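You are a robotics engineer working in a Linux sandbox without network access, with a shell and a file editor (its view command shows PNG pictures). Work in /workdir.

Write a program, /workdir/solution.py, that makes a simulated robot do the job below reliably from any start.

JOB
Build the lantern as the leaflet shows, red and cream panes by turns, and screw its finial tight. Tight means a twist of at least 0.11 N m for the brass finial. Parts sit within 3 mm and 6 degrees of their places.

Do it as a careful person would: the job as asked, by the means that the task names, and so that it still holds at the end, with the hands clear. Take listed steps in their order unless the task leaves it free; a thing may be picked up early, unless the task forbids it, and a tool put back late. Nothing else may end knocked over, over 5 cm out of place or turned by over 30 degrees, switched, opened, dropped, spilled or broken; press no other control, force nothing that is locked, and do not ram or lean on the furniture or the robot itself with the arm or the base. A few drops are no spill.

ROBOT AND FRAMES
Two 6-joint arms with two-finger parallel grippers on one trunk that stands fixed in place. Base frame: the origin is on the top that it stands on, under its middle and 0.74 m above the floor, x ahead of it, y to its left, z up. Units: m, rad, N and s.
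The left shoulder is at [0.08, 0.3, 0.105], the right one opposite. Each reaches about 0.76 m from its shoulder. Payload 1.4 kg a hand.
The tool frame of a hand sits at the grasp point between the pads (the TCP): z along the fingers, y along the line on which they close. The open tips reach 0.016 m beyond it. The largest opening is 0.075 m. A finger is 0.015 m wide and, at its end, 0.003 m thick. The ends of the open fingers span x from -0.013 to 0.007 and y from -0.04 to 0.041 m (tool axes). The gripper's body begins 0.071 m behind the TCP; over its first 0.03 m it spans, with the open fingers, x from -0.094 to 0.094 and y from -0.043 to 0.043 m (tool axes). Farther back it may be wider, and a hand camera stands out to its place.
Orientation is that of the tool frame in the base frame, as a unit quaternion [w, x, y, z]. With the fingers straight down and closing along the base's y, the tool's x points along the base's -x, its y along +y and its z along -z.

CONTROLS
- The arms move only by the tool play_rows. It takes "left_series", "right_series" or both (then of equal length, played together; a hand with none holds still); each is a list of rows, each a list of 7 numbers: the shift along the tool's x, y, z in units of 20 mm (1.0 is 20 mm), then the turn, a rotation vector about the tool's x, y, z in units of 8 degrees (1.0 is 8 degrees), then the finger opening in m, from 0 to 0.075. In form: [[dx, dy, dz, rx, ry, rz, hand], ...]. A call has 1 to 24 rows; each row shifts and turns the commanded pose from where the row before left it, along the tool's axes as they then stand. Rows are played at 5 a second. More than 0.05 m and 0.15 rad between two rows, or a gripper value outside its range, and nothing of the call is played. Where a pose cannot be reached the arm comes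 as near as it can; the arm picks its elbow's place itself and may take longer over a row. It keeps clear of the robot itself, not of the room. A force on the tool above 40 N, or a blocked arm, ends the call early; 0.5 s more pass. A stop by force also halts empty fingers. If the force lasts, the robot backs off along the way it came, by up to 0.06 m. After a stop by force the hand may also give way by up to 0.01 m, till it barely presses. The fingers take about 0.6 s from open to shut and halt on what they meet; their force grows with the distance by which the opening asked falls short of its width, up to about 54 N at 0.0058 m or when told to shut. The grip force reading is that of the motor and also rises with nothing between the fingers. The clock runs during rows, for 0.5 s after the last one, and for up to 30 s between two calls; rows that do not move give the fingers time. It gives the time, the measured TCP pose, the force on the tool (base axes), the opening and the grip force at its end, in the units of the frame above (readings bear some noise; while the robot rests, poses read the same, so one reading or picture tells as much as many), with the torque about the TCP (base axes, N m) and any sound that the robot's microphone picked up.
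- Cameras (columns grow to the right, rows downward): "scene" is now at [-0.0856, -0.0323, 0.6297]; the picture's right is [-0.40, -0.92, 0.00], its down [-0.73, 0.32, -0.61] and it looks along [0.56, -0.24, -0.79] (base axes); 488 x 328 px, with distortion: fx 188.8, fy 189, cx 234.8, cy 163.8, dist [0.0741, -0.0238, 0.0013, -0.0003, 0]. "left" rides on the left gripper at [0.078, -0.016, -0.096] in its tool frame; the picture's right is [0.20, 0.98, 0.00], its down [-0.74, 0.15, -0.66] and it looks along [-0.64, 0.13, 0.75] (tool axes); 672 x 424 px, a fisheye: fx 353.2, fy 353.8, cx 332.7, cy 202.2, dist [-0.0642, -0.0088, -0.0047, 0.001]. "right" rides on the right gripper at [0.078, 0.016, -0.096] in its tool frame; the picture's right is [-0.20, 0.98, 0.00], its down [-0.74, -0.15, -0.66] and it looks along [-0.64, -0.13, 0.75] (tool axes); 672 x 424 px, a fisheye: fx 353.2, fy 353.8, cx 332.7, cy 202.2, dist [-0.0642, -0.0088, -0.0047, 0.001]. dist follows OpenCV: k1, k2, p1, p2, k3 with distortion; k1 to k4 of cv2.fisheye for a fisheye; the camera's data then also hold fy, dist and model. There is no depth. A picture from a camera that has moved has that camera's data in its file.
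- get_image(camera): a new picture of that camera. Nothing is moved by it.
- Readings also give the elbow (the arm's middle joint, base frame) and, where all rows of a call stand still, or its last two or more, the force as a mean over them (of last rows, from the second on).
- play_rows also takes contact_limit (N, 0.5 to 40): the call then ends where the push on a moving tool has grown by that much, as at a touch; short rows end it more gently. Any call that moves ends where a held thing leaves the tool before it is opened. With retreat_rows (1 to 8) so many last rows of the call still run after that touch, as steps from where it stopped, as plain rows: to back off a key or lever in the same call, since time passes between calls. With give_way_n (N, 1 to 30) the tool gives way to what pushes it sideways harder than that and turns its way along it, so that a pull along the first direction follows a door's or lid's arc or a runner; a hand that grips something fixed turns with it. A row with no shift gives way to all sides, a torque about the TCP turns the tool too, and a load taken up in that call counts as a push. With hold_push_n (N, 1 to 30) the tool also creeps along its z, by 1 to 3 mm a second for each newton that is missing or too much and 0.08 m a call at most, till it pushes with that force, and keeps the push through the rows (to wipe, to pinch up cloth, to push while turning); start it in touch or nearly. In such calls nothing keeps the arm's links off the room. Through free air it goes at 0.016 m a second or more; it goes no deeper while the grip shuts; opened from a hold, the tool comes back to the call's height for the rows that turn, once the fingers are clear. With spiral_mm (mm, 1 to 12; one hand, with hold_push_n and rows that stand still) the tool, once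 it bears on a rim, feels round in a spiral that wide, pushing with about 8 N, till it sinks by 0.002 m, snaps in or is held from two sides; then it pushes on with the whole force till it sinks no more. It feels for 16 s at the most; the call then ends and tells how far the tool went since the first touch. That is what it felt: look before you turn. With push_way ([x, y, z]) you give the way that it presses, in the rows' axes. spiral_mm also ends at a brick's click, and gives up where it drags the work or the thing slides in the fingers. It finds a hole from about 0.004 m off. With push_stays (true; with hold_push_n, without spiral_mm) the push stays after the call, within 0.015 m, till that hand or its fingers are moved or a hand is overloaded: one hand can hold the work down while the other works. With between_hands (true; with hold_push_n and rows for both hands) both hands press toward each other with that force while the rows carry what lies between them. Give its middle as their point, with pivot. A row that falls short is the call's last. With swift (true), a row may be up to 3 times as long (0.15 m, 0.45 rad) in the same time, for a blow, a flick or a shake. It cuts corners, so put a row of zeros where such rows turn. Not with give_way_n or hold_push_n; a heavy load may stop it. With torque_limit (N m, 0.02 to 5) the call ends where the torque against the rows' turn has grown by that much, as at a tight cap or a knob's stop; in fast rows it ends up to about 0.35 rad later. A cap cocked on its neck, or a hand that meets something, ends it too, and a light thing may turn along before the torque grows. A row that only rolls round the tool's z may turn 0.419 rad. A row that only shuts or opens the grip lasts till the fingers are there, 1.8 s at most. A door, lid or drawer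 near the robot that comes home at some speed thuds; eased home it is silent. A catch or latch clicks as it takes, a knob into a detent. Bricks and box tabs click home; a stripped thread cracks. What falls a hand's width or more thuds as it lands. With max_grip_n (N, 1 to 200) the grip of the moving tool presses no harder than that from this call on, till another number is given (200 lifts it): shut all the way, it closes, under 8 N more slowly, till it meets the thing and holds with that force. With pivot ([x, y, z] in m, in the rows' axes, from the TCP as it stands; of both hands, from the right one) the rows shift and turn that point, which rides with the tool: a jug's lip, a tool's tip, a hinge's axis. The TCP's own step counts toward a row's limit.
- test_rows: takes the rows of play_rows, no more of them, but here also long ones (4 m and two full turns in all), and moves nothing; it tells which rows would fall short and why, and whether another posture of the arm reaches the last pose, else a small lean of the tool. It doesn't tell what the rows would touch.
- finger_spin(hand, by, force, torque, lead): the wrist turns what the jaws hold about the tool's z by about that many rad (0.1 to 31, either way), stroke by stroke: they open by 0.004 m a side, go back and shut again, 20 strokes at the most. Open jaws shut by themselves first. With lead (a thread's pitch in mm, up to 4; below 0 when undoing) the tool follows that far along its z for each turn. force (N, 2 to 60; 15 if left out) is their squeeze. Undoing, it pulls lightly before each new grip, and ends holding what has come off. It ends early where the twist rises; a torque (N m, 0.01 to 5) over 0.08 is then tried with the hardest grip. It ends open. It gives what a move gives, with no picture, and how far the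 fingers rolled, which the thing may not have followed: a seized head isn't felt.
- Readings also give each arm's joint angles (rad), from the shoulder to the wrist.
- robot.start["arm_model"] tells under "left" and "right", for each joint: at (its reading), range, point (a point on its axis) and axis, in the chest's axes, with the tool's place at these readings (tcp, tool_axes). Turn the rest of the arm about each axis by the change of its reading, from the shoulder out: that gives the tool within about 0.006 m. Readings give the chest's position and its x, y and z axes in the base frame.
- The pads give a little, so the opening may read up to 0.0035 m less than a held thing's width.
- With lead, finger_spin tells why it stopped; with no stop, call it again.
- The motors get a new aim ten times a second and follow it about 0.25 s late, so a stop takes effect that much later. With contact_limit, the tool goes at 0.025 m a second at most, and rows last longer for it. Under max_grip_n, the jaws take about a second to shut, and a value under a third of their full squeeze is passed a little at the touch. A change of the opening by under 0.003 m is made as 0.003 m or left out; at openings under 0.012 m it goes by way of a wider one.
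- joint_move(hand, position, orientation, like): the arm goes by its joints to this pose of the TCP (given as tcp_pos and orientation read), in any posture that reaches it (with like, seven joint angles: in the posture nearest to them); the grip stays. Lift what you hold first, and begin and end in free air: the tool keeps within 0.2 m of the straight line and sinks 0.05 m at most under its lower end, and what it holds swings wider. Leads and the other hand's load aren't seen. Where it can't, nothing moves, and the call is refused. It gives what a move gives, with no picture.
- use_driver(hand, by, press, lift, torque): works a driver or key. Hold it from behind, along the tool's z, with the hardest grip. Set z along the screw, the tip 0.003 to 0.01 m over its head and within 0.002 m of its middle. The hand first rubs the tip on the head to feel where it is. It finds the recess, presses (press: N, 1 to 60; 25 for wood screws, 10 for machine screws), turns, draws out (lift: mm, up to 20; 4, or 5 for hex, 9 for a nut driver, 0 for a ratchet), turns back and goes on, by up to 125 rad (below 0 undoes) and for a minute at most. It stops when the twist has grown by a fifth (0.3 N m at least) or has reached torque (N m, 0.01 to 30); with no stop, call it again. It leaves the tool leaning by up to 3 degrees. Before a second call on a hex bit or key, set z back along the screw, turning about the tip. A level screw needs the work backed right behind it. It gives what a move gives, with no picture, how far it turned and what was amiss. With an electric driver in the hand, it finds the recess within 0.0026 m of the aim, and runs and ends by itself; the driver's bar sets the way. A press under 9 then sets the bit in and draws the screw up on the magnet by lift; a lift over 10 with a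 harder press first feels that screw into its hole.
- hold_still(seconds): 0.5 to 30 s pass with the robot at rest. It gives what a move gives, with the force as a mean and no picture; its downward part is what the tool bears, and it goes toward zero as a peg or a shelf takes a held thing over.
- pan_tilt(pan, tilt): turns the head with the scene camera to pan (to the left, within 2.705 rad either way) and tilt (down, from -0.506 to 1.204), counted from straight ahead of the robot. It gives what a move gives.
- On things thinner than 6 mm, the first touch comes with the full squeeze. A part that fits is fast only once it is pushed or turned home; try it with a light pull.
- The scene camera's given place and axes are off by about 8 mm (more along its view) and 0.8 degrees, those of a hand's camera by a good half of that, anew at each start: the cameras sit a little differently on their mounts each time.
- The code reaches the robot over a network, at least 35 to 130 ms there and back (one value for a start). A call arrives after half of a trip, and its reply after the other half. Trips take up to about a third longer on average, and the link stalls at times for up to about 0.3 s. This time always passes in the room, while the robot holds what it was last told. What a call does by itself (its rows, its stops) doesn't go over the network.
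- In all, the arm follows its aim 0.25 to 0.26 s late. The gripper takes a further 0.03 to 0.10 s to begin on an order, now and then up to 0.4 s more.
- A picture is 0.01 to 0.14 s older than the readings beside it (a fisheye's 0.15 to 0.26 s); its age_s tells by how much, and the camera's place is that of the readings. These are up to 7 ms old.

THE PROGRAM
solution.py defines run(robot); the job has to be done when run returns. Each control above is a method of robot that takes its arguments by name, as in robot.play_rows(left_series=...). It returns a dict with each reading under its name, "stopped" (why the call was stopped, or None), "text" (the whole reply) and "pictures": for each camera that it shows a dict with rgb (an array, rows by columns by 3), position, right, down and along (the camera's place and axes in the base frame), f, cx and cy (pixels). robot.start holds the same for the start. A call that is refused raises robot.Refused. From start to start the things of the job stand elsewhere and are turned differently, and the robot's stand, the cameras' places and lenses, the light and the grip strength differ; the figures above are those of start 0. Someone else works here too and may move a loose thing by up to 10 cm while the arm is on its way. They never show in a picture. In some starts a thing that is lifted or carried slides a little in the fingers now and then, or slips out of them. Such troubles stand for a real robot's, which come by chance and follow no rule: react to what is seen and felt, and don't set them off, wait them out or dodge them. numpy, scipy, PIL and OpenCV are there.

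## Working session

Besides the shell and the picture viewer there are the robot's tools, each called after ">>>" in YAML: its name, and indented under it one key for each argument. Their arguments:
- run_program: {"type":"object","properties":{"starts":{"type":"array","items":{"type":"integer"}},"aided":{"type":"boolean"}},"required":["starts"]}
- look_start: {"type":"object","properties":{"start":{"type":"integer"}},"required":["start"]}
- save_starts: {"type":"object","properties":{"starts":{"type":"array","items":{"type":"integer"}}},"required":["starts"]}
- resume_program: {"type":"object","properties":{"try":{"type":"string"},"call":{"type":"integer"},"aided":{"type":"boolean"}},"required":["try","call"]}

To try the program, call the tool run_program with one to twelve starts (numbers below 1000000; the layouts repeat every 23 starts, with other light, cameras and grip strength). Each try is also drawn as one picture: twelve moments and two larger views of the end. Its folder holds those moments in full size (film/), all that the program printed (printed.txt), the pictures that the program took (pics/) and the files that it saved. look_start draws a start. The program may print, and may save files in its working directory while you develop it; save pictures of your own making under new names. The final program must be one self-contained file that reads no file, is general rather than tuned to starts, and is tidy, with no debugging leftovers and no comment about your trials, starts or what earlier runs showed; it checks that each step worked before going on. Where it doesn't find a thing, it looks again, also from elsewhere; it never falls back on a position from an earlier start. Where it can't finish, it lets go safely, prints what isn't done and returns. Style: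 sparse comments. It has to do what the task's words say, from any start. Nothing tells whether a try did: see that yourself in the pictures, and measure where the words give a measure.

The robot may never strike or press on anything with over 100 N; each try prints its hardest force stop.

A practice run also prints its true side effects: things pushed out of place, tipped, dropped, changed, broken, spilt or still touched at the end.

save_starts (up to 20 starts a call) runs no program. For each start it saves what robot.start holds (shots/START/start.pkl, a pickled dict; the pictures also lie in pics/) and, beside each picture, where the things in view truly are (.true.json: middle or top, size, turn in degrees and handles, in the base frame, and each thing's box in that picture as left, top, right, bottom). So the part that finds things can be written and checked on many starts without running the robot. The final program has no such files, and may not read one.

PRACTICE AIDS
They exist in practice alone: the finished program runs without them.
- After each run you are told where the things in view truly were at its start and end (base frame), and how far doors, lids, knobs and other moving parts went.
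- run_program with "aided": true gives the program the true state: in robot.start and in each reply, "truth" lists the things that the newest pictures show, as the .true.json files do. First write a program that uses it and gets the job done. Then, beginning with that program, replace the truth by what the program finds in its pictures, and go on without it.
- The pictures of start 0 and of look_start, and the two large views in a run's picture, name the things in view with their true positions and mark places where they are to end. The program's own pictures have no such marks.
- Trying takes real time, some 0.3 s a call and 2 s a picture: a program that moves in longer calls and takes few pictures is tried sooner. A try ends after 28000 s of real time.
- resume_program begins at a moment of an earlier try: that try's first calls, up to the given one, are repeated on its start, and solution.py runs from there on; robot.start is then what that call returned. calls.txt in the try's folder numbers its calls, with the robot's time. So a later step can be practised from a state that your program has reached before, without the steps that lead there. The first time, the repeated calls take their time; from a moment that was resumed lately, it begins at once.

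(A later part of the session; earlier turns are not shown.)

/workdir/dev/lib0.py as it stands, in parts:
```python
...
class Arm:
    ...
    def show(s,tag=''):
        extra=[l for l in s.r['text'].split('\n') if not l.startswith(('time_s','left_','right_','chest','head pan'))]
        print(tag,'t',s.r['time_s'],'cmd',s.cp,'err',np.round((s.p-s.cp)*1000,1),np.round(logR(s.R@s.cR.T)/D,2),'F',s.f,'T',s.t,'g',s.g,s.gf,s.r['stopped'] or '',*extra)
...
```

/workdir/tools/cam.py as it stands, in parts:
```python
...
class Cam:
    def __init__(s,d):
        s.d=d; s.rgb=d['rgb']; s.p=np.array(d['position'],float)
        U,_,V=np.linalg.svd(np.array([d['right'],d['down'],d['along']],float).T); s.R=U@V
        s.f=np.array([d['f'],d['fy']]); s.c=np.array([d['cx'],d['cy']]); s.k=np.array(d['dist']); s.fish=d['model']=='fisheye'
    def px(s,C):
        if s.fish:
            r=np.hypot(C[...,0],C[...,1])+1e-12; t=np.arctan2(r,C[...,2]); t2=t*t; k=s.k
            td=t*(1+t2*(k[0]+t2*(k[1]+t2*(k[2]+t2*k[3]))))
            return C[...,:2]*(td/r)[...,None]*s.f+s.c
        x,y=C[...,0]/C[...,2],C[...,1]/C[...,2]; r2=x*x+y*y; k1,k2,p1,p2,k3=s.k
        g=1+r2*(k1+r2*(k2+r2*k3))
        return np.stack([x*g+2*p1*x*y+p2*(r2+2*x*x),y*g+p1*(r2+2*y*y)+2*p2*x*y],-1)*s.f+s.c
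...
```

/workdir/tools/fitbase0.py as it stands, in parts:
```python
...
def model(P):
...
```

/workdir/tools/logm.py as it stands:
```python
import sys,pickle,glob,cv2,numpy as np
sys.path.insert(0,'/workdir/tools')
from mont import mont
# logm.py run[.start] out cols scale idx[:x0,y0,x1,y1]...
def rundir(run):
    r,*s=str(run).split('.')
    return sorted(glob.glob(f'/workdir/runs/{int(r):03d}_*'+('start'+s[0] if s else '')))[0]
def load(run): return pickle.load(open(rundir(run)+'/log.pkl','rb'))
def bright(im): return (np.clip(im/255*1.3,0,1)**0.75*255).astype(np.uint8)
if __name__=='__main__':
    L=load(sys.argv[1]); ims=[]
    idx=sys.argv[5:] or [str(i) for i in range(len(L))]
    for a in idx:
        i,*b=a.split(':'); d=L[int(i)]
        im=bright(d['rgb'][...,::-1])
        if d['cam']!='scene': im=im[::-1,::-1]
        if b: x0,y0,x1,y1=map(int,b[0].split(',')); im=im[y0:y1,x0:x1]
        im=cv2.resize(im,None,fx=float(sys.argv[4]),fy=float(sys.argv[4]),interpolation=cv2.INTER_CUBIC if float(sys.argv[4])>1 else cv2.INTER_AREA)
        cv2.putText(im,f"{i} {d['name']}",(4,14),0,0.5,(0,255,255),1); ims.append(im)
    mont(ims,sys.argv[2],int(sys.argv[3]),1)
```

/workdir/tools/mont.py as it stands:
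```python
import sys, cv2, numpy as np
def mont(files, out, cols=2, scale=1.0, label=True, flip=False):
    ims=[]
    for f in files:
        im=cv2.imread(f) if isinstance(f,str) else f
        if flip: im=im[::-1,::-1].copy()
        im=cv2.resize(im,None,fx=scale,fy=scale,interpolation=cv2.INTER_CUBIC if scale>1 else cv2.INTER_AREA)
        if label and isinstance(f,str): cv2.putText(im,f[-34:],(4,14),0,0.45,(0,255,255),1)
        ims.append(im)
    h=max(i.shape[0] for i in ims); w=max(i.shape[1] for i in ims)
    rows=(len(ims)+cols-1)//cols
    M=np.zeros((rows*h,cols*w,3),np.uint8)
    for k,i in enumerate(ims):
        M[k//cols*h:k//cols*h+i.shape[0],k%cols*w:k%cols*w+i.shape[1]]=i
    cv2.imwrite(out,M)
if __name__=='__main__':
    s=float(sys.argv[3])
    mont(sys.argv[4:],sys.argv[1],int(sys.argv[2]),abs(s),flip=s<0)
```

View /workdir/view/a.png

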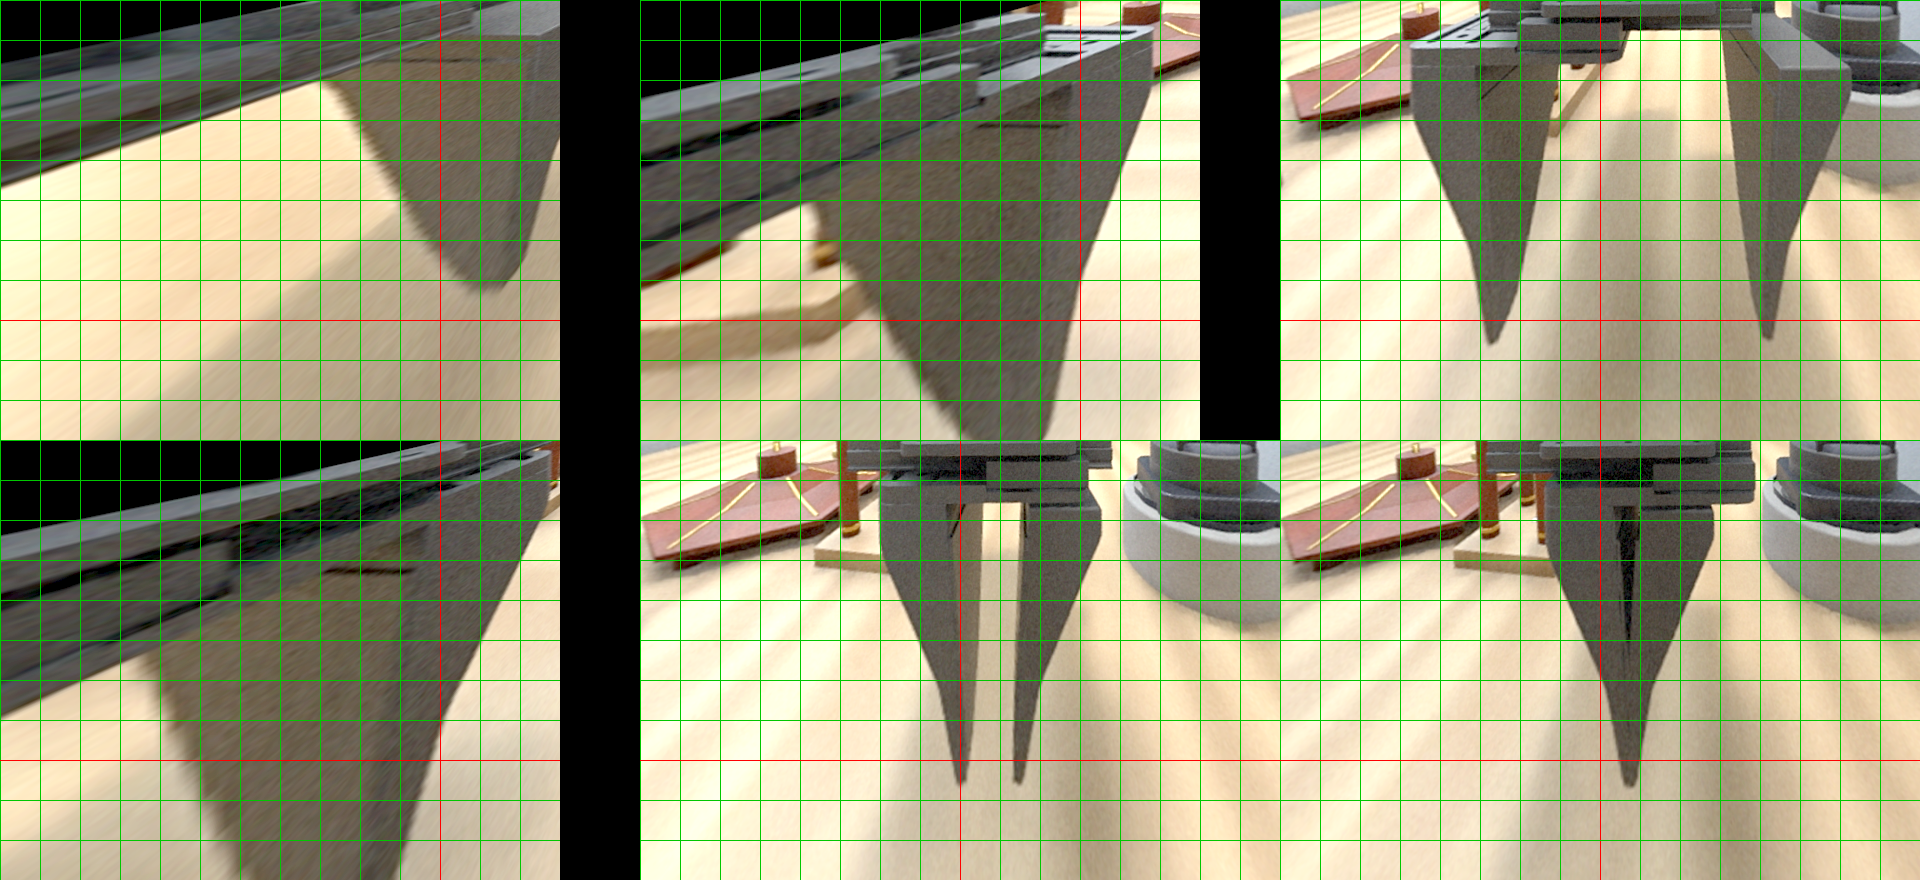

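```bash
cd /workdir; python3 - <<'E'
import sys; sys.path.insert(0,'tools')
from cam import *
L6=load('6.0'); ims=[]
phi=np.arange(28,74,0.05)*D; sl=np.arange(-1.2,0.9,0.001)
E={}
for i in range(44,49):
    d=L6[i]; c=Cam(d); Rc=d['R'].T@c.R
    V=np.stack([-np.sin(phi)[:,None]+0*sl,sl[None]+0*phi[:,None],np.cos(phi)[:,None]+0*sl],-1)
    uv=c.px(V@Rc).astype(np.float32); im=cv2.remap(c.rgb,uv[...,0],uv[...,1],cv2.INTER_LINEAR).astype(np.float32)
    E[i]=(d['g'],im[...,0])
    m=(im[...,0]<70)&(im[...,0]-im[...,2]<30)&(uv[...,1]<415)
    m=cv2.morphologyEx(m.astype(np.uint8),cv2.MORPH_OPEN,np.ones((5,5)))
    E[i]=(d['g'],m)
    rows=np.where(m[:,600:1500].any(1))[0]
    for side in (0,1):
        cols=np.where(m[rows[0]+25])[0]; cols=cols[(cols>600)&(cols<1500)]
    print(i,d['g'],'tip phi',phi[rows[0]]/D)
for ph in [36.2,37,38,39,40,42,44,46,48,50,53,56,59,62,65,68]:
    k=int(round((ph-28)/0.05)); W=[];S=[]
    for i in range(44,48):
        g,m=E[i]; e=np.flatnonzero(np.diff(m[k].astype(int))); 
        segs=[(a,b) for a,b in zip(e[::2],e[1::2]) if b-a>8] if m[k,0]==0 else []
        segs=sorted(sorted(segs,key=lambda s:abs(s[0]+s[1]-2*1120))[:2])
        if len(segs)==2: W.append(g);S.append(sl[np.ravel(segs)])
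    if len(W)<3: print(ph,'-'); continue
    out=[]
    for j,sg in enumerate([-1,-1,1,1]):
        b,a=np.polyfit(np.array(W)/2*sg,np.array(S)[:,j],1); rho=1/b
        out.append('(x%6.1f z%6.1f y%6.1f)'%(77.6-1000*rho*np.sin(ph*D),-96.5+1000*rho*np.cos(ph*D),15.4+1000*a*rho))
    print(ph,*out)
E
```

```text
44 0.0749 tip phi 28.0
45 0.0499 tip phi 28.800000000000008
46 0.0299 tip phi 28.0
47 0.013 tip phi 31.750000000000053
48 0.0 tip phi 28.0
36.2 (x1786.0 z-2430.8 y 596.1) (x 255.7 z-339.9 y  74.7) (x-3952.8 z5410.3 y -27.7) (x 420.7 z-565.3 y -31.0)
37 (x1390.9 z-1839.3 y 473.9) (x 261.0 z-339.9 y  74.8) (x -48.7 z  71.1 y   6.9) (x-116.0 z 160.4 y  33.0)
38 (x  -2.7 z   6.3 y   0.4) (x -12.6 z  18.9 y   6.1) (x 295.6 z-375.5 y  -5.4) (x 702.5 z-896.3 y -92.1)
39 (x  -3.1 z   3.1 y  -0.4) (x -14.5 z  17.2 y   6.1) (x 303.9 z-375.9 y  -5.6) (x 492.5 z-608.9 y -61.9)
40 (x  -2.9 z  -0.6 y  -0.9) (x -16.2 z  15.3 y   6.0) (x 332.0 z-399.7 y  -6.5) (x 624.8 z-748.6 y -69.8)
42 (x 345.0 z-393.5 y 129.9) (x-282442.3 z313673.6 y-64879.9) (x 490.2 z-554.7 y -12.2) (x 302.6 z-346.4 y -30.2)
44 -
46 -
48 -
50 -
53 (x  -1.9 z -36.6 y -13.9) (x -38.1 z  -9.3 y   4.8) (x -36.9 z -10.2 y   6.8) (x  37.5 z -66.3 y  14.0)
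56 (x  -2.9 z -42.2 y -17.7) (x -45.8 z -13.3 y   3.8) (x -41.4 z -16.2 y   7.1) (x  40.5 z -71.5 y  17.8)
59 (x  22.4 z -63.3 y  -6.7) (x -50.8 z -19.4 y   3.2) (x -48.8 z -20.6 y   7.8) (x  15.9 z -59.4 y  26.7)
62 (x  -2.6 z -53.8 y -19.0) (x -58.4 z -24.2 y   2.4) (x -52.5 z -27.3 y   8.0) (x  30.2 z -71.3 y  21.2)
65 (x  -3.5 z -58.7 y -19.4) (x -59.9 z -32.4 y   2.8) (x 181.8 z-145.1 y  -2.0) (x 154.9 z-132.5 y -31.2)
68 (x -11.9 z -60.3 y -26.5) (x   6.1 z -67.6 y  44.0) (x 194.9 z-143.9 y -40.4) (x-3965.2 z1536.9 y3565.6)
```

```bash
cd /workdir; python3 - <<'E'
import sys; sys.path.insert(0,'tools')
from cam import *
from scipy.ndimage import gaussian_filter, gaussian_filter1d
L6=load('6.0'); ims=[]
phi=np.arange(30,74,0.05)*D; sl=np.arange(-0.9,0.7,0.0005)
E={}
for i in range(44,49):
    d=L6[i]; c=Cam(d); Rc=d['R'].T@c.R
    V=np.stack([-np.sin(phi)[:,None]+0*sl,sl[None]+0*phi[:,None],np.cos(phi)[:,None]+0*sl],-1)
    uv=c.px(V@Rc).astype(np.float32); im=cv2.remap(c.rgb,uv[...,0],uv[...,1],cv2.INTER_CUBIC).astype(np.float32)
    E[i]=(d['g'],gaussian_filter(im[...,0],(2,2)))
    ims.append(cv2.resize(bright(im[...,::-1]),(640,440)))
for ph in [34.5,35,35.5,36,37,38,39,40,42,44,46,48,50,53,56,59,62,65]:
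    k=int(round((ph-30)/0.05)); W=[];S=[]
    for i in range(44,48):
        g,r=E[i]; r=r[k]; row=[]
        rho=np.interp(ph,[35,45,65],[0.135,0.11,0.085])
        gr=gaussian_filter1d(r,3,order=1)
        for sg in (-1,1):
            c0=int((( sg*(g/2+0.0015)+0.006-0.0154)/rho+0.9)/0.0005)
            w=r[c0-60:c0+60]; c0=c0-60+int(np.argmin(gaussian_filter1d(w,4))); thr=max(r[c0]+22,62)
            a=c0
            while a>30 and r[a]<thr: a-=1
            b=c0
            while b<len(r)-30 and r[b]<thr: b+=1
            row+=[sl[a-8+np.argmin(gr[a-8:a+9])],sl[b-8+np.argmax(gr[b-8:b+9])]]
        W.append(g);S.append(row)
    out=[]
    for j,sg in enumerate([-1,-1,1,1]):
        (b,a),res,*_=np.polyfit(np.array(W)/2*sg,np.array(S)[:,j],1,full=True); rho=1/b
        out.append('(x%6.1f z%6.1f y%6.1f)'%(77.6-1000*rho*np.sin(ph*D),-96.5+1000*rho*np.cos(ph*D),15.4+1000*a*rho) if res[0]<3e-5 else ' '*26)
    print(ph,*out)
E
```

```text
34.5 (x  -1.6 z  18.8 y   3.5) (x  -2.0 z  19.3 y   5.2)                                                      
35 (x  -2.0 z  17.2 y   3.0) (x  -3.9 z  19.9 y   6.0) (x  -2.2 z  17.5 y   6.3) (x  -1.9 z  17.1 y   9.4)
35.5 (x  -2.1 z  15.2 y   2.6) (x  -5.5 z  20.0 y   5.8) (x  -3.5 z  17.2 y   6.3) (x  -2.3 z  15.5 y   9.8)
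36 (x  -2.5 z  13.8 y   2.1) (x  -7.0 z  19.9 y   6.0) (x  -5.3 z  17.6 y   6.3) (x  -2.5 z  13.7 y  10.1)
37 (x  -2.5 z   9.8 y   1.3) (x  -9.5 z  19.1 y   6.1) (x  -8.4 z  17.6 y   6.2) (x  -2.1 z   9.3 y  10.8)
38 (x  -1.5 z   4.7 y   1.0) (x -12.7 z  19.1 y   6.1) (x -11.5 z  17.5 y   6.2) (x  -2.4 z   5.8 y  11.4)
39 (x  -2.2 z   2.1 y   0.0) (x -15.1 z  18.0 y   5.9) (x -13.2 z  15.7 y   6.2) (x  -2.2 z   2.1 y  12.1)
40 (x  -2.8 z  -0.7 y  -0.8) (x -16.2 z  15.3 y   6.1) (x -14.8 z  13.6 y   6.1) (x  -2.3 z  -1.3 y  12.7)
42 (x  -2.1 z  -8.0 y  -1.9) (x -19.7 z  11.6 y   5.9) (x -18.8 z  10.6 y   6.2) (x  -2.1 z  -8.0 y  13.9)
44 (x  -1.7 z -14.3 y  -4.3) (x -23.1 z   7.7 y   6.0) (x -22.3 z   7.0 y   6.2) (x  -2.1 z -14.0 y  16.1)
46 (x  -1.5 z -20.1 y  -6.5) (x -26.5 z   4.1 y   5.9) (x -25.4 z   3.0 y   6.1) (x  -2.6 z -19.1 y  18.6)
48 (x  -1.5 z -25.3 y  -8.7) (x -30.2 z   0.6 y   5.4) (x -28.8 z  -0.7 y   6.4) (x  -2.4 z -24.4 y  20.6)
50 (x  -1.6 z -30.0 y -11.0) (x -34.5 z  -2.4 y   4.9) (x -32.4 z  -4.2 y   6.5) (x  -2.6 z -29.2 y  22.7)
53 (x  -1.9 z -36.6 y -14.1) (x -38.5 z  -9.0 y   4.8) (x -37.3 z  -9.9 y   6.8)                           
56                                                       (x -42.5 z -15.5 y   7.1)                           
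59                            (x -50.2 z -19.7 y   3.6) (x -47.2 z -21.5 y   7.4)                           
62                            (x -58.6 z -24.1 y   2.7) (x -52.6 z -27.3 y   7.7)                           
65                            (x -59.3 z -32.7 y   3.1) (x -57.7 z -33.4 y   7.9)                           
```

```bash
cd /workdir; mkdir -p src; cat > src/a_geom.py <<'E'
"""Builds the table lantern: candle, six posts, red panes, cream panes, roof, finial.

The right hand does the work. Every part is placed by fitting a model of it to
pictures, since the arm's own readings are off by several millimetres and degrees.
"""
import cv2
import numpy as np
from scipy.spatial.transform import Rotation

MM = 1e-3
DEG = np.pi / 180
X, Y, Z = np.eye(3)


# ---------------------------------------------------------------- rigid motions

def unit(v):
    v = np.asarray(v, float)
    return v / (np.linalg.norm(v, axis=-1, keepdims=True) + 1e-15)


def length(v):
    return float(np.linalg.norm(v))


def skew(v):
    return np.array([[0, -v[2], v[1]], [v[2], 0, -v[0]], [-v[1], v[0], 0.0]])


def rot(v):
    a = length(v)
    if a < 1e-12:
        return np.eye(3)
    k = skew(np.asarray(v) / a)
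    return np.eye(3) + np.sin(a) * k + (1 - np.cos(a)) * k @ k


def rotvec(r):
    return Rotation.from_matrix(r[:3, :3]).as_rotvec()


def pose(p=(0, 0, 0), r=None):
    t = np.eye(4)
    t[:3, 3] = p
    if r is not None:
        t[:3, :3] = r
    return t


def flat(x, y, yaw=0.0, z=0.0):
    return pose((x, y, z), rot(Z * yaw))


def inv(t):
    return pose(-t[:3, :3].T @ t[:3, 3], t[:3, :3].T)


def apply(t, points):
    return np.asarray(points) @ t[:3, :3].T + t[:3, 3]


def shifted(t, d):
    return pose(d) @ t


def nudged(t, d):
    """The pose shifted by d[:3] and turned by d[3:], in its own axes."""
    return t @ pose(d[:3], rot(d[3:]))


def gap(a, b):
    """The nudge that takes pose a to pose b."""
    d = inv(a) @ b
    return np.r_[d[:3, 3], rotvec(d)]


def turned(t, v, about):
    return pose(about) @ pose(r=rot(v)) @ pose(-np.asarray(about)) @ t


def swing(a, b):
    """The smallest turn that takes direction a to direction b."""
    axis = np.cross(a, b)
    return unit(axis) * np.arctan2(length(axis), np.dot(a, b))


def wrap(a, period=2 * np.pi):
    return (a + period / 2) % period - period / 2


def heading(v):
    return float(np.arctan2(v[1], v[0]))


def bearing(a):
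    return np.array([np.cos(a), np.sin(a), 0.0])


def lean(t):
    return float(np.arccos(np.clip(t[2, 2], -1, 1)))


def hand_axes(yaw, tilt=0.0):
    """Fingers down, then tilted towards the heading yaw; the camera is behind."""
    return rot(Z * yaw) @ rot(-Y * tilt) @ np.diag([-1.0, 1.0, -1.0])


# ---------------------------------------------------------------- arm kinematics

JOINT_RANGE = np.array([[-2.583, 3.019], [-1.536, 2.059], [0.035, 3.054],
                        [-1.536, 1.536], [0.035, 3.107], [-2.059, 2.059]])
SIGN = {"right": 1.0, "left": -1.0}
UPPER_ARM, FOREARM, WRIST = 0.264, np.array([-0.06, 0.0, 0.245]), 0.074
HAND = np.array([0.044, 0.0, 0.1663])


def shoulder(side):
    return np.array([0.06, -0.3 * SIGN[side], 0.105])


def chain(side, q):
    """The tool's pose, a point on each joint's axis, and the axes."""
    s = SIGN[side]
    r1 = rot(Z * s * q[0])
    p1 = shoulder(side)
    p2 = p1 + r1[:, 0] * 0.02
    p3 = p2 + r1 @ rot(Y * q[1])[:, 2] * UPPER_ARM
    p4 = p3 + r1 @ rot(Y * (q[1] + q[2])) @ FOREARM
    r4 = r1 @ rot(Y * (q[1] + q[2] + q[3]))
    p5 = p4 + r4[:, 2] * WRIST
    r6 = r4 @ rot(X * s * (q[4] - np.pi / 2)) @ rot(Z * s * q[5])
    axes = np.array([s * Z, r1[:, 1], r1[:, 1], r1[:, 1], s * r4[:, 0], s * r6[:, 2]])
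    return pose(p5 + r6 @ HAND, r6), np.array([p1, p2, p3, p4, p5, p5]), axes


def forward(side, q):
    return chain(side, q)[0]


def inverse(side, t):
    """Joint angles for a tool pose, and how far they stay within their ranges."""
    s = SIGN[side]
    w = t[:3, 3] - t[:3, :3] @ HAND - shoulder(side)
    a = heading(w)
    m = rot(-Z * a) @ t[:3, :3]
    sway = np.arcsin(np.clip(m[1, 2], -1, 1))
    pitch = np.arctan2(m[0, 2], m[2, 2]) % (2 * np.pi)
    roll = heading(((rot(Y * pitch) @ rot(-X * sway)).T @ m)[:, 0])
    u = np.hypot(w[0], w[1]) - 0.02 - WRIST * np.sin(pitch)
    v = w[2] - WRIST * np.cos(pitch)
    fore = length(FOREARM)
    c = (u * u + v * v - UPPER_ARM ** 2 - fore ** 2) / (2 * UPPER_ARM * fore)
    bend = np.arccos(np.clip(c, -1, 1))
    q2 = np.arctan2(u, v) - np.arctan2(fore * np.sin(bend), UPPER_ARM + fore * np.cos(bend))
    q3 = bend + np.arctan2(-FOREARM[0], FOREARM[2])
    q = np.array([s * a, q2, q3, pitch - q2 - q3, np.pi / 2 - s * sway, s * roll])
    room = min((q - JOINT_RANGE[:, 0]).min(), (JOINT_RANGE[:, 1] - q).min(), 2 * (0.96 - c))
    return q, room


def bearing_from(side, p):
    return heading(np.asarray(p)[:2] - shoulder(side)[:2])


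def radius_from(side, p):
    return length(np.asarray(p)[:2] - shoulder(side)[:2])
E
cat > src/b_vision.py <<'E'


# ---------------------------------------------------------------- pictures

class Picture:
    def __init__(self, data):
        self.rgb = np.asarray(data["rgb"], np.float32)
        self.soft = cv2.GaussianBlur(self.rgb, (0, 0), 0.6)
        u, _, v = np.linalg.svd(np.array([data["right"], data["down"], data["along"]], float).T)
        self.read = pose(data["position"], u @ v)
        self.pose = self.read
        self.f = np.array([data["f"], data.get("fy", data["f"])], float)
        self.c = np.array([data["cx"], data["cy"]], float)
        self.k = np.r_[np.asarray(data.get("dist", []), float), np.zeros(5)][:5]
        self.fisheye = data.get("model") == "fisheye"
        self.size = np.array(self.rgb.shape[1::-1])
        self.blind = np.zeros(self.rgb.shape[:2], np.uint8)

    def pixels(self, c):
        """Pixels of points given in the camera's axes."""
        k = self.k
        if self.fisheye:
            r = np.hypot(c[..., 0], c[..., 1]) + 1e-12
            t = np.minimum(np.arctan2(r, c[..., 2]), 1.35)
            s = t * t
            m = c[..., :2] * (t * (1 + s * (k[0] + s * (k[1] + s * (k[2] + s * k[3])))) / r)[..., None]
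        else:
            x, y = (c[..., i] / np.maximum(c[..., 2], 1e-3) for i in (0, 1))
            s = np.minimum(x * x + y * y, 3.0)
            g = 1 + s * (k[0] + s * (k[1] + s * k[4]))
            m = np.stack([x * g + 2 * k[2] * x * y + k[3] * (s + 2 * x * x),
                          y * g + 2 * k[3] * x * y + k[2] * (s + 2 * y * y)], -1)
        return m * self.f + self.c

    def project(self, points):
        return self.pixels(apply(inv(self.pose), points))

    def rays(self, uv):
        """Unit rays through pixels, in the camera's axes."""
        uv = np.asarray(uv, float)
        m = (uv - self.c) / self.f
        for _ in range(25):
            if self.fisheye:
                t = np.linalg.norm(m, axis=-1, keepdims=True)
                c = np.concatenate([unit(m) * np.sin(t), np.cos(t)], -1)
            else:
                c = unit(np.concatenate([m, np.ones_like(m[..., :1])], -1))
            m = m + 0.8 * (uv - self.pixels(c)) / self.f
        return c

    def on_level(self, uv, z):
        d = self.rays(uv) @ self.pose[:3, :3].T
        return self.pose[:3, 3] + d * ((z - self.pose[2, 3]) / np.minimum(d[..., 2], -1e-3))[..., None]

    def usable(self, uv, border=4):
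        inside = ((uv > border) & (uv < self.size - 1 - border)).all(-1)
        if self.fisheye:
            inside &= np.linalg.norm(uv - self.c, axis=-1) < 0.49 * self.size[0]
        i = np.clip(np.rint(uv), 0, self.size - 1).astype(int)
        return inside & (self.blind[i[..., 1], i[..., 0]] == 0)

    def sample(self, uv, image=None):
        image = self.soft if image is None else image
        m = np.ascontiguousarray(uv, np.float32).reshape(-1, 2)
        count = len(m)
        m = np.vstack([m, np.zeros((-count % 512 + 512, 2), np.float32)]).reshape(-1, 512, 2)
        out = cv2.remap(image, m, None, cv2.INTER_LINEAR, borderMode=cv2.BORDER_REPLICATE)
        return out.reshape((-1,) + image.shape[2:])[:count].reshape(uv.shape[:-1] + image.shape[2:])


# ---------------------------------------------------------------- models and their fit

# Colour steps across an edge, seen from its inner side to its outer side.
BRIGHTER = np.array([0.33, 0.33, 0.33])
GREENER = np.array([0.0, 1.0, 0.0])
TO_BRASS = np.array([-0.1, 1.2, -0.6])
ANY = np.zeros(3)


class Model:
    """Edges to look for, and convex solids that hide them."""

    def __init__(self):
        self.marks = np.zeros((0, 13))
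        self.rounds = []
        self.solids = []

    def add(self, points, along, outward, step, tag):
        n = len(points)
        rows = [np.broadcast_to(a, (n, 3)) for a in (points, along, outward, step)]
        self.marks = np.vstack([self.marks, np.hstack(rows + [np.full((n, 1), tag)])])

    def line(self, a, b, outward, step, count, tag=0):
        a, b = np.asarray(a, float), np.asarray(b, float)
        t = (np.arange(count)[:, None] + 0.5) / count
        self.add(a + (b - a) * t, unit(b - a), outward, step, tag)

    def circle(self, centre, r, step, count, tag=0):
        a = np.arange(count) * 2 * np.pi / count
        out = np.c_[np.cos(a), np.sin(a), 0 * a]
        self.add(np.asarray(centre) + r * out, np.cross(Z, out), out, step, tag)

    def round(self, centre, r0, z0, r1, z1, step, count, tag=0):
        """The outline of a cone or cylinder about an upright axis."""
        t = (np.arange(count) + 0.5) / count
        self.rounds.append((np.asarray(centre, float), r0 + (r1 - r0) * t, z0 + (z1 - z0) * t,
                            (r1 - r0) / (z1 - z0), step, tag))

    def prism(self, centre, r0, z0, r1, z1, sides=12):
        a = (np.arange(sides) + 0.5) * 2 * np.pi / sides
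        c = np.cos(np.pi / sides)
        slope = (r1 - r0) / (z1 - z0) * c
        n = np.c_[np.cos(a), np.sin(a), np.full(sides, -slope)]
        walls = np.c_[n, n[:, :2] @ np.asarray(centre)[:2] + r0 * c - slope * z0] / np.hypot(1, slope)
        self.solids.append(np.vstack([walls, [0, 0, 1, z1], [0, 0, -1, -z0]]))

    def box(self, low, high, t=np.eye(4)):
        planes = np.c_[np.vstack([np.eye(3), -np.eye(3)]), np.r_[high, -np.asarray(low)]]
        self.solids.append(moved_solid(planes, t))

    def include(self, other, t):
        m = other.marks.copy()
        m[:, :3] = apply(t, m[:, :3])
        m[:, 3:6] = m[:, 3:6] @ t[:3, :3].T
        m[:, 6:9] = m[:, 6:9] @ t[:3, :3].T
        self.marks = np.vstack([self.marks, m])
        self.rounds += [(apply(t, c * [1, 1, 0]), r, z + t[2, 3], *rest) for c, r, z, *rest in other.rounds]
        self.solids += [moved_solid(s, t) for s in other.solids]
        return self

    def seen_from(self, eye):
        rows = [self.marks]
        for centre, r, z, slope, step, tag in self.rounds:
            d = eye[:2] - centre[:2]
            c = (r + slope * (eye[2] - z)) / max(length(d), 1e-6)
            ok = np.abs(c) < 0.95
            for sign in (-1, 1):
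                a = heading(d) + sign * np.arccos(c[ok])
                out = np.c_[np.cos(a), np.sin(a), 0 * a]
                points = np.c_[centre[:2] + out[:, :2] * r[ok, None], z[ok]]
                rows.append(np.hstack([points, unit(Z + slope * out), out,
                                       np.tile(np.r_[step, tag], (len(a), 1))]))
        return np.vstack(rows)


def moved_solid(planes, t):
    n = planes[:, :3] @ t[:3, :3].T
    return np.c_[n, planes[:, 3] + n @ t[:3, 3]]


def hidden(points, eye, solids, grow=-0.0003):
    out = np.zeros(len(points), bool)
    d = eye - points
    for s in solids:
        k = d @ s[:, :3].T
        k[np.abs(k) < 1e-12] = 1e-12
        t = (s[:, 3] + grow - points @ s[:, :3].T) / k
        out |= np.where(k < 0, t, 0).max(1).clip(0) < np.where(k > 0, t, 1).min(1).clip(None, 1)
    return out


def find_edges(pic, uv, normal, step, reach):
    """For each mark the offset along its normal of the best colour step, and its strength."""
    s = np.arange(-reach - 1.5, reach + 1.51, 0.5)
    along = normal[:, ::-1] * [1, -1]
    grid = (uv[:, None, None] + normal[:, None, None] * s[None, :, None, None]
            + along[:, None, None] * np.array([-1.2, 0, 1.2])[None, None, :, None])
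    v = pic.sample(grid).mean(2)
    rise = v[:, 4:] - v[:, :-4]
    signed = np.abs(step).sum(1) > 0
    g = np.where(signed[:, None], (rise * step[:, None]).sum(2), np.linalg.norm(rise, axis=2) * 0.6)
    s = s[2:-2]
    peak = np.zeros_like(g, bool)
    peak[:, 1:-1] = (g[:, 1:-1] >= g[:, :-2]) & (g[:, 1:-1] > g[:, 2:])
    strength = g / (6 + 0.1 * v[:, 2:-2].mean(2))
    merit = np.where(peak, np.tanh(np.maximum(strength, 0) / 2.5) * np.exp(-0.5 * (s / (0.9 * reach)) ** 2), 0)
    k = merit.argmax(1).clip(1, len(s) - 2)
    i = np.arange(len(uv))
    a, b, c = g[i, k - 1], g[i, k], g[i, k + 1]
    fine = np.clip(0.5 * (a - c) / np.minimum(a - 2 * b + c, -1e-6), -0.5, 0.5)
    return s[k] + 0.5 * fine, np.where(merit[i, k] > 0, strength[i, k], 0)


class Fit:
    """A model's pose in the base frame, with what the edges tell about it (own axes)."""

    def __init__(self, t, info, pull, match, seen, marks, hits):
        self.pose, self.info, self.pull = t, info, pull
        self.match, self.seen = match, seen
        self.marks, self.hits = marks, hits

    def share(self, tag):
        mine = self.marks[:, 12] == tag
        return float(self.hits[mine].mean()) if mine.sum() >= 3 else 0.0


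def outline(pic, model, t, others=()):
    """The marks of a model that a picture should show."""
    to_cam = inv(pic.pose) @ t
    eye = inv(to_cam)[:3, 3]
    marks = model.seen_from(eye)
    marks = marks[pic.usable(pic.pixels(apply(to_cam, marks[:, :3])))]
    marks = marks[~hidden(marks[:, :3], eye, model.solids)]
    if len(others) and len(marks):
        marks = marks[~hidden(apply(t, marks[:, :3]), pic.pose[:3, 3], others, 0.0015)]
    return marks


def edge_rows(pic, marks, t, reach):
    to_cam = inv(pic.pose) @ t
    r = to_cam[:3, :3]
    c = apply(to_cam, marks[:, :3])
    uv = pic.pixels(c)
    slope = np.stack([(pic.pixels(c + 1e-5 * r[:, i]) - uv) / 1e-5 for i in range(3)], -1)
    normal = unit(np.einsum("nij,nj->ni", slope, marks[:, 3:6]))[:, ::-1] * [1, -1]
    side = np.einsum("ni,nij,nj->n", normal, slope, marks[:, 6:9])
    normal = normal * np.where(side < 0, -1, 1)[:, None]
    offset, strength = find_edges(pic, uv, normal, marks[:, 9:12], reach)
    g = np.einsum("ni,nij->nj", normal, slope)
    return np.hstack([g, np.cross(marks[:, :3], g)]), offset, strength


def fit(pics, model, guess, spread, reaches=(4, 3, 2, 2, 1.5), others=(), start=None):
    """Fits a model to the edges in pictures; spread is the guess's 6 x 6 covariance or deviations."""
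    pics = pics if isinstance(pics, (list, tuple)) else [pics]
    spread = np.asarray(spread, float)
    prior = np.linalg.inv(spread if spread.ndim == 2 else np.diag(spread ** 2 + 1e-14))
    t = guess if start is None else start
    for n, reach in enumerate(reaches):
        if n % 2 == 0:
            marks = [outline(p, model, t, others) for p in pics]
        rows = [edge_rows(p, m, t, reach) for p, m in zip(pics, marks) if len(m)]
        if not rows:
            return Fit(t, np.zeros((6, 6)), np.zeros(6), 0.0, 0, np.zeros((0, 13)), np.zeros(0, bool))
        jac, offset, strength = (np.concatenate(a) for a in zip(*rows))
        trust = np.clip((strength - 0.35) / 1.2, 0, 1) / 0.6 ** 2
        d = np.zeros(6)
        for scale in np.geomspace(reach, max(0.5, 0.25 * reach), 5):
            w = trust / (1 + ((offset - jac @ d) / scale) ** 2) ** 2
            info = jac.T @ (jac * w[:, None])
            d = np.linalg.solve(info + prior, jac.T @ (w * offset) + prior @ gap(t, guess))
        t = nudged(t, d)
    miss = offset - jac @ d
    hits = (np.abs(miss) < 0.8) & (strength > 0.6)
    return Fit(t, info, jac.T @ (w * miss), float(hits.mean()), len(hits), np.vstack(marks), hits)


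def sweep(pic, model, poses, blur=2.0, others=(), around=None):
    """How well the model's edges meet the picture's at each of many nearby poses."""
    around = poses[len(poses) // 2] if around is None else around
    marks = outline(pic, model, around, others)
    if len(marks) < 8:
        return np.zeros(len(poses))
    marks = marks[::max(1, len(marks) // 160)]
    image = cv2.GaussianBlur(pic.rgb, (0, 0), blur * 0.6)
    to_cam = inv(pic.pose)
    base = apply(to_cam @ around, marks[:, :3])
    r = (to_cam @ around)[:3, :3]
    uv = pic.pixels(base)
    normal = unit(pic.pixels(base + 1e-5 * marks[:, 3:6] @ r.T) - uv)[:, ::-1] * [1, -1]
    side = ((pic.pixels(base + 1e-5 * marks[:, 6:9] @ r.T) - uv) * normal).sum(1)
    normal = normal * np.where(side < 0, -blur, blur)[:, None] * 0.75
    t = to_cam @ np.asarray(poses)
    uv = pic.pixels(np.einsum("kij,nj->kni", t[:, :3, :3], marks[:, :3]) + t[:, None, :3, 3])
    a, b = pic.sample(uv - normal, image), pic.sample(uv + normal, image)
    signed = np.abs(marks[:, 9:12]).sum(1) > 0
    g = np.where(signed, ((b - a) * marks[:, 9:12]).sum(2), 0.4 * np.linalg.norm(b - a, axis=2))
    return (np.tanh(g / (12 + 0.1 * (a + b).mean(2))) * pic.usable(uv)).mean(1)
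E
cat > src/c_models.py <<'E'


# ---------------------------------------------------------------- the parts

BASE_R, SOCKET_R, SOCKET_TOP, FLOOR, RING_TOP = 0.092, 0.072, 0.031, 0.019, 0.028
SLOT_R = SOCKET_R * np.cos(30 * DEG)
RING, HOLE = 1, 2


def socket_place(k):
    return flat(0, 0, k * 60 * DEG) @ pose((SOCKET_R, 0, FLOOR))


def slot_place(k):
    """x points outwards, through the pane."""
    return flat(0, 0, (k * 60 + 30) * DEG) @ pose((SLOT_R, 0, FLOOR))


def make_base():
    m = Model()
    m.circle((0, 0, RING_TOP), 0.0192, TO_BRASS, 36, RING)
    m.circle((0, 0, RING_TOP), 0.0232, -TO_BRASS, 36, RING)
    m.prism((0, 0), BASE_R, 0, BASE_R, 0.007, 6)
    m.prism((0, 0), 0.086, 0, 0.086, FLOOR, 6)
    for k in range(6):
        c = socket_place(k)[:3, 3] * [1, 1, 0]
        m.circle(c + SOCKET_TOP * Z, 0.0037, BRIGHTER, 12, HOLE)
        m.circle(c + SOCKET_TOP * Z, 0.009, ANY, 14)
        m.prism(c, 0.009, 0, 0.009, SOCKET_TOP)
        t = slot_place(k)
        top = SOCKET_TOP - FLOOR - 0.0004
        for s in (-1, 1):
            ends = np.array([[0, -0.025, top], [0, 0.025, top]])
            m.line(*apply(t, ends + X * s * 0.0028), t[:3, 0] * s, BRIGHTER, 7)
            m.line(*apply(t, ends + X * s * 0.0063), t[:3, 0] * s, ANY, 6)
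            m.box((s * 0.0045 - 0.0018, -0.027, 0), (s * 0.0045 + 0.0018, 0.027, top), t)
        a, b = bearing(k * 60 * DEG), bearing((k + 1) * 60 * DEG)
        for r, z, step in ((BASE_R, 0, GREENER), (BASE_R, 0.007, ANY), (0.086, FLOOR, ANY)):
            m.line(a * r + z * Z, b * r + z * Z, t[:3, 0] - (z == 0) * Z, step, 8)
    return m


# A finger in the tool's axes: z, then the x of its slanted edge and its thickness.
FINGER = np.array([[0.016, -0.005, 0.0027], [0.007, -0.0115, 0.0047], [-0.0105, -0.028, 0.008],
                   [-0.023, -0.040, 0.013], [-0.036, -0.062, 0.019], [-0.056, -0.094, 0.027],
                   [-0.066, -0.094, 0.027]])
FINGER_BACK = 0.007


def finger_corners(opening, s):
    return np.array([[[x, s * (opening / 2 + y), z] for x in (FINGER_BACK, edge) for y in (0, thick)]
                     for z, edge, thick in FINGER])


def blind_out_hand(pic, tool, opening, margin):
    """Marks the pixels that the hand itself covers."""
    parts = [np.array([[x, y, -0.06] for x in np.linspace(-0.094, 0.012, 6) for y in np.linspace(-0.07, 0.07, 9)]
                      + [[0.012, y, -0.1] for y in np.linspace(-0.07, 0.07, 9)])]
    for s in (-1, 1):
        c = finger_corners(opening, s)
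        parts += [np.vstack(pair) for pair in zip(c, c[1:])]
    pic.blind[:] = 0
    for points in parts:
        cv2.fillConvexPoly(pic.blind, cv2.convexHull(np.rint(pic.project(apply(tool, points))).astype(np.int32)), 1)
    pic.blind = cv2.dilate(pic.blind, cv2.getStructuringElement(cv2.MORPH_ELLIPSE, (2 * margin + 1,) * 2))


def make_fingers(opening):
    m = Model()
    for s in (-1, 1):
        c = finger_corners(opening, s)
        for i, count in ((0, 5), (1, 8), (2, 5), (3, 5)):
            m.line(c[i, 1], c[i + 1, 1], s * Y, ANY, count)
        m.line(c[0, 0], c[0, 1], Z, ANY, 3)
        for i, count in ((0, 4), (1, 8)):
            m.line(c[i, 2], c[i + 1, 2], -s * Y, ANY, count)
    return m


BASE = make_base()
E
cat > tools/core.py <<'E'
import sys,glob,pickle
sys.path.insert(0,'/workdir/tools')
for _f in sorted(glob.glob('/workdir/src/[a-y]_*.py')): exec(compile(open(_f).read(),_f,'exec'))
from logm import load,bright,rundir
from mont import mont
np.set_printoptions(precision=4,suppress=True,linewidth=190)
def draw(pic,items,scale=2,crop=True,text='',pad=12):
    im=cv2.resize(bright(pic.rgb[...,::-1]),None,fx=scale,fy=scale,interpolation=cv2.INTER_CUBIC); allu=[]
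    cs,_=cv2.findContours(cv2.resize(pic.blind,None,fx=scale,fy=scale,interpolation=cv2.INTER_NEAREST),cv2.RETR_LIST,cv2.CHAIN_APPROX_NONE); cv2.drawContours(im,cs,-1,(255,100,0),1)
    for it in items:
        if isinstance(it,Fit): u=pic.project(apply(it.pose,it.marks[:,:3])); h=it.hits
        else:
            mk=outline(pic,it[0],it[1]); u=pic.project(apply(it[1],mk[:,:3])); h=np.full(len(u),2)
        allu.append(u)
        for q,k in zip(u,h):
            x,y=np.rint((q+0.5)*scale-0.5).astype(int); cv2.circle(im,(int(x),int(y)),1 if scale>1.5 else 0,[(255,0,255),(0,255,0),(255,255,0)][int(k)],-1)
    if crop and len(allu) and len(np.vstack(allu)):
        u=np.vstack(allu); a=np.maximum((u.min(0)-pad)*scale,0).astype(int); b=((u.max(0)+pad)*scale).astype(int); im=im[a[1]:b[1],a[0]:b[0]]
    im=np.ascontiguousarray(im[::-1,::-1] if pic.fisheye else im)
    cv2.putText(im,text,(3,12),0,0.42,(0,255,255),1); return im
def tr(d,name): return [t for t in d['truth'] if t['name']==name]
E
cat > tools/t1.py <<'E'
from core import *
import time
out={}
for run,B in [('6.0',flat(0.372,-0.174,179*DEG)),('6.3',flat(0.348,-0.185,87*DEG))]:
    L=[d for d in load(run) if d['name'].startswith('base')]; ims=[];res=[]
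    for d in L:
        t0=time.time()
        pic=Picture(d); tool=pose(d['p'],d['R']); blind_out_hand(pic,tool,d['g'],22)
        # sweep camera rotation errors
        g=np.arange(-9,9.1,0.6)*DEG; best=[]
        cands=[pic.pose@pose(r=rot([a,b,c]))@inv(pic.pose)@B for a in g for b in g for c in np.arange(-6,6.1,3)*DEG]
        sc=sweep(pic,BASE,cands,3.0,around=B)
        fs=[]
        for k in np.argsort(-sc)[:1]:
          for dz in (-0.012,0,0.012):
            fs.append(fit(pic,BASE,cands[k],[.015,.015,.015,.06,.06,.06],(8,6,5,4,3,3,2,2,1.5),start=shifted(cands[k],dz*unit(cands[k][:3,3]-pic.pose[:3,3]))))
        f=max(fs,key=lambda f:f.match)
        ims.append(draw(pic,[f],1,text='%.2f %d'%(f.match,f.seen),pad=3)); res.append(dict(q=d['q'],cq=d.get('cq'),tool=tool,read=pic.read,inCam=inv(pic.pose)@f.pose,info=f.info,match=f.match,name=d['name']))
    print(time.time()-t0,np.round([r['match'] for r in res],2))
    out[run]=(B,res); mont(ims[:24],f'view/a{run[-1]}.png',6,1)
pickle.dump(out,open('view/cal.pkl','wb'))
E
time python3 tools/t1.py
```

```text
0.5914678573608398 [0.87 0.81 0.84 0.87 0.87 0.84 0.77 0.87 0.87 0.85 0.86 0.82 0.91 0.87 0.88 0.86 0.86 0.83 0.77 0.88 0.87 0.89 0.84 0.74 0.86 0.87 0.84 0.87 0.86 0.89 0.8  0.81 0.81 0.86 0.88 0.88 0.86
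 0.84 0.78 0.82 0.9  0.87 0.85 0.85]
0.5804662704467773 [0.87 0.83 0.84 0.86 0.92 0.84 0.87 0.84 0.83 0.82 0.81 0.86 0.92 0.91 0.92 0.9  0.87 0.87 0.84 0.88 0.88 0.89 0.87 0.76 0.89 0.87 0.89 0.85 0.88 0.81 0.88 0.86 0.89 0.9  0.91 0.92 0.81
 0.81 0.83 0.9  0.92 0.86 0.84 0.83]
real	0m58.443s
user	0m56.155s
sys	0m2.737s
```

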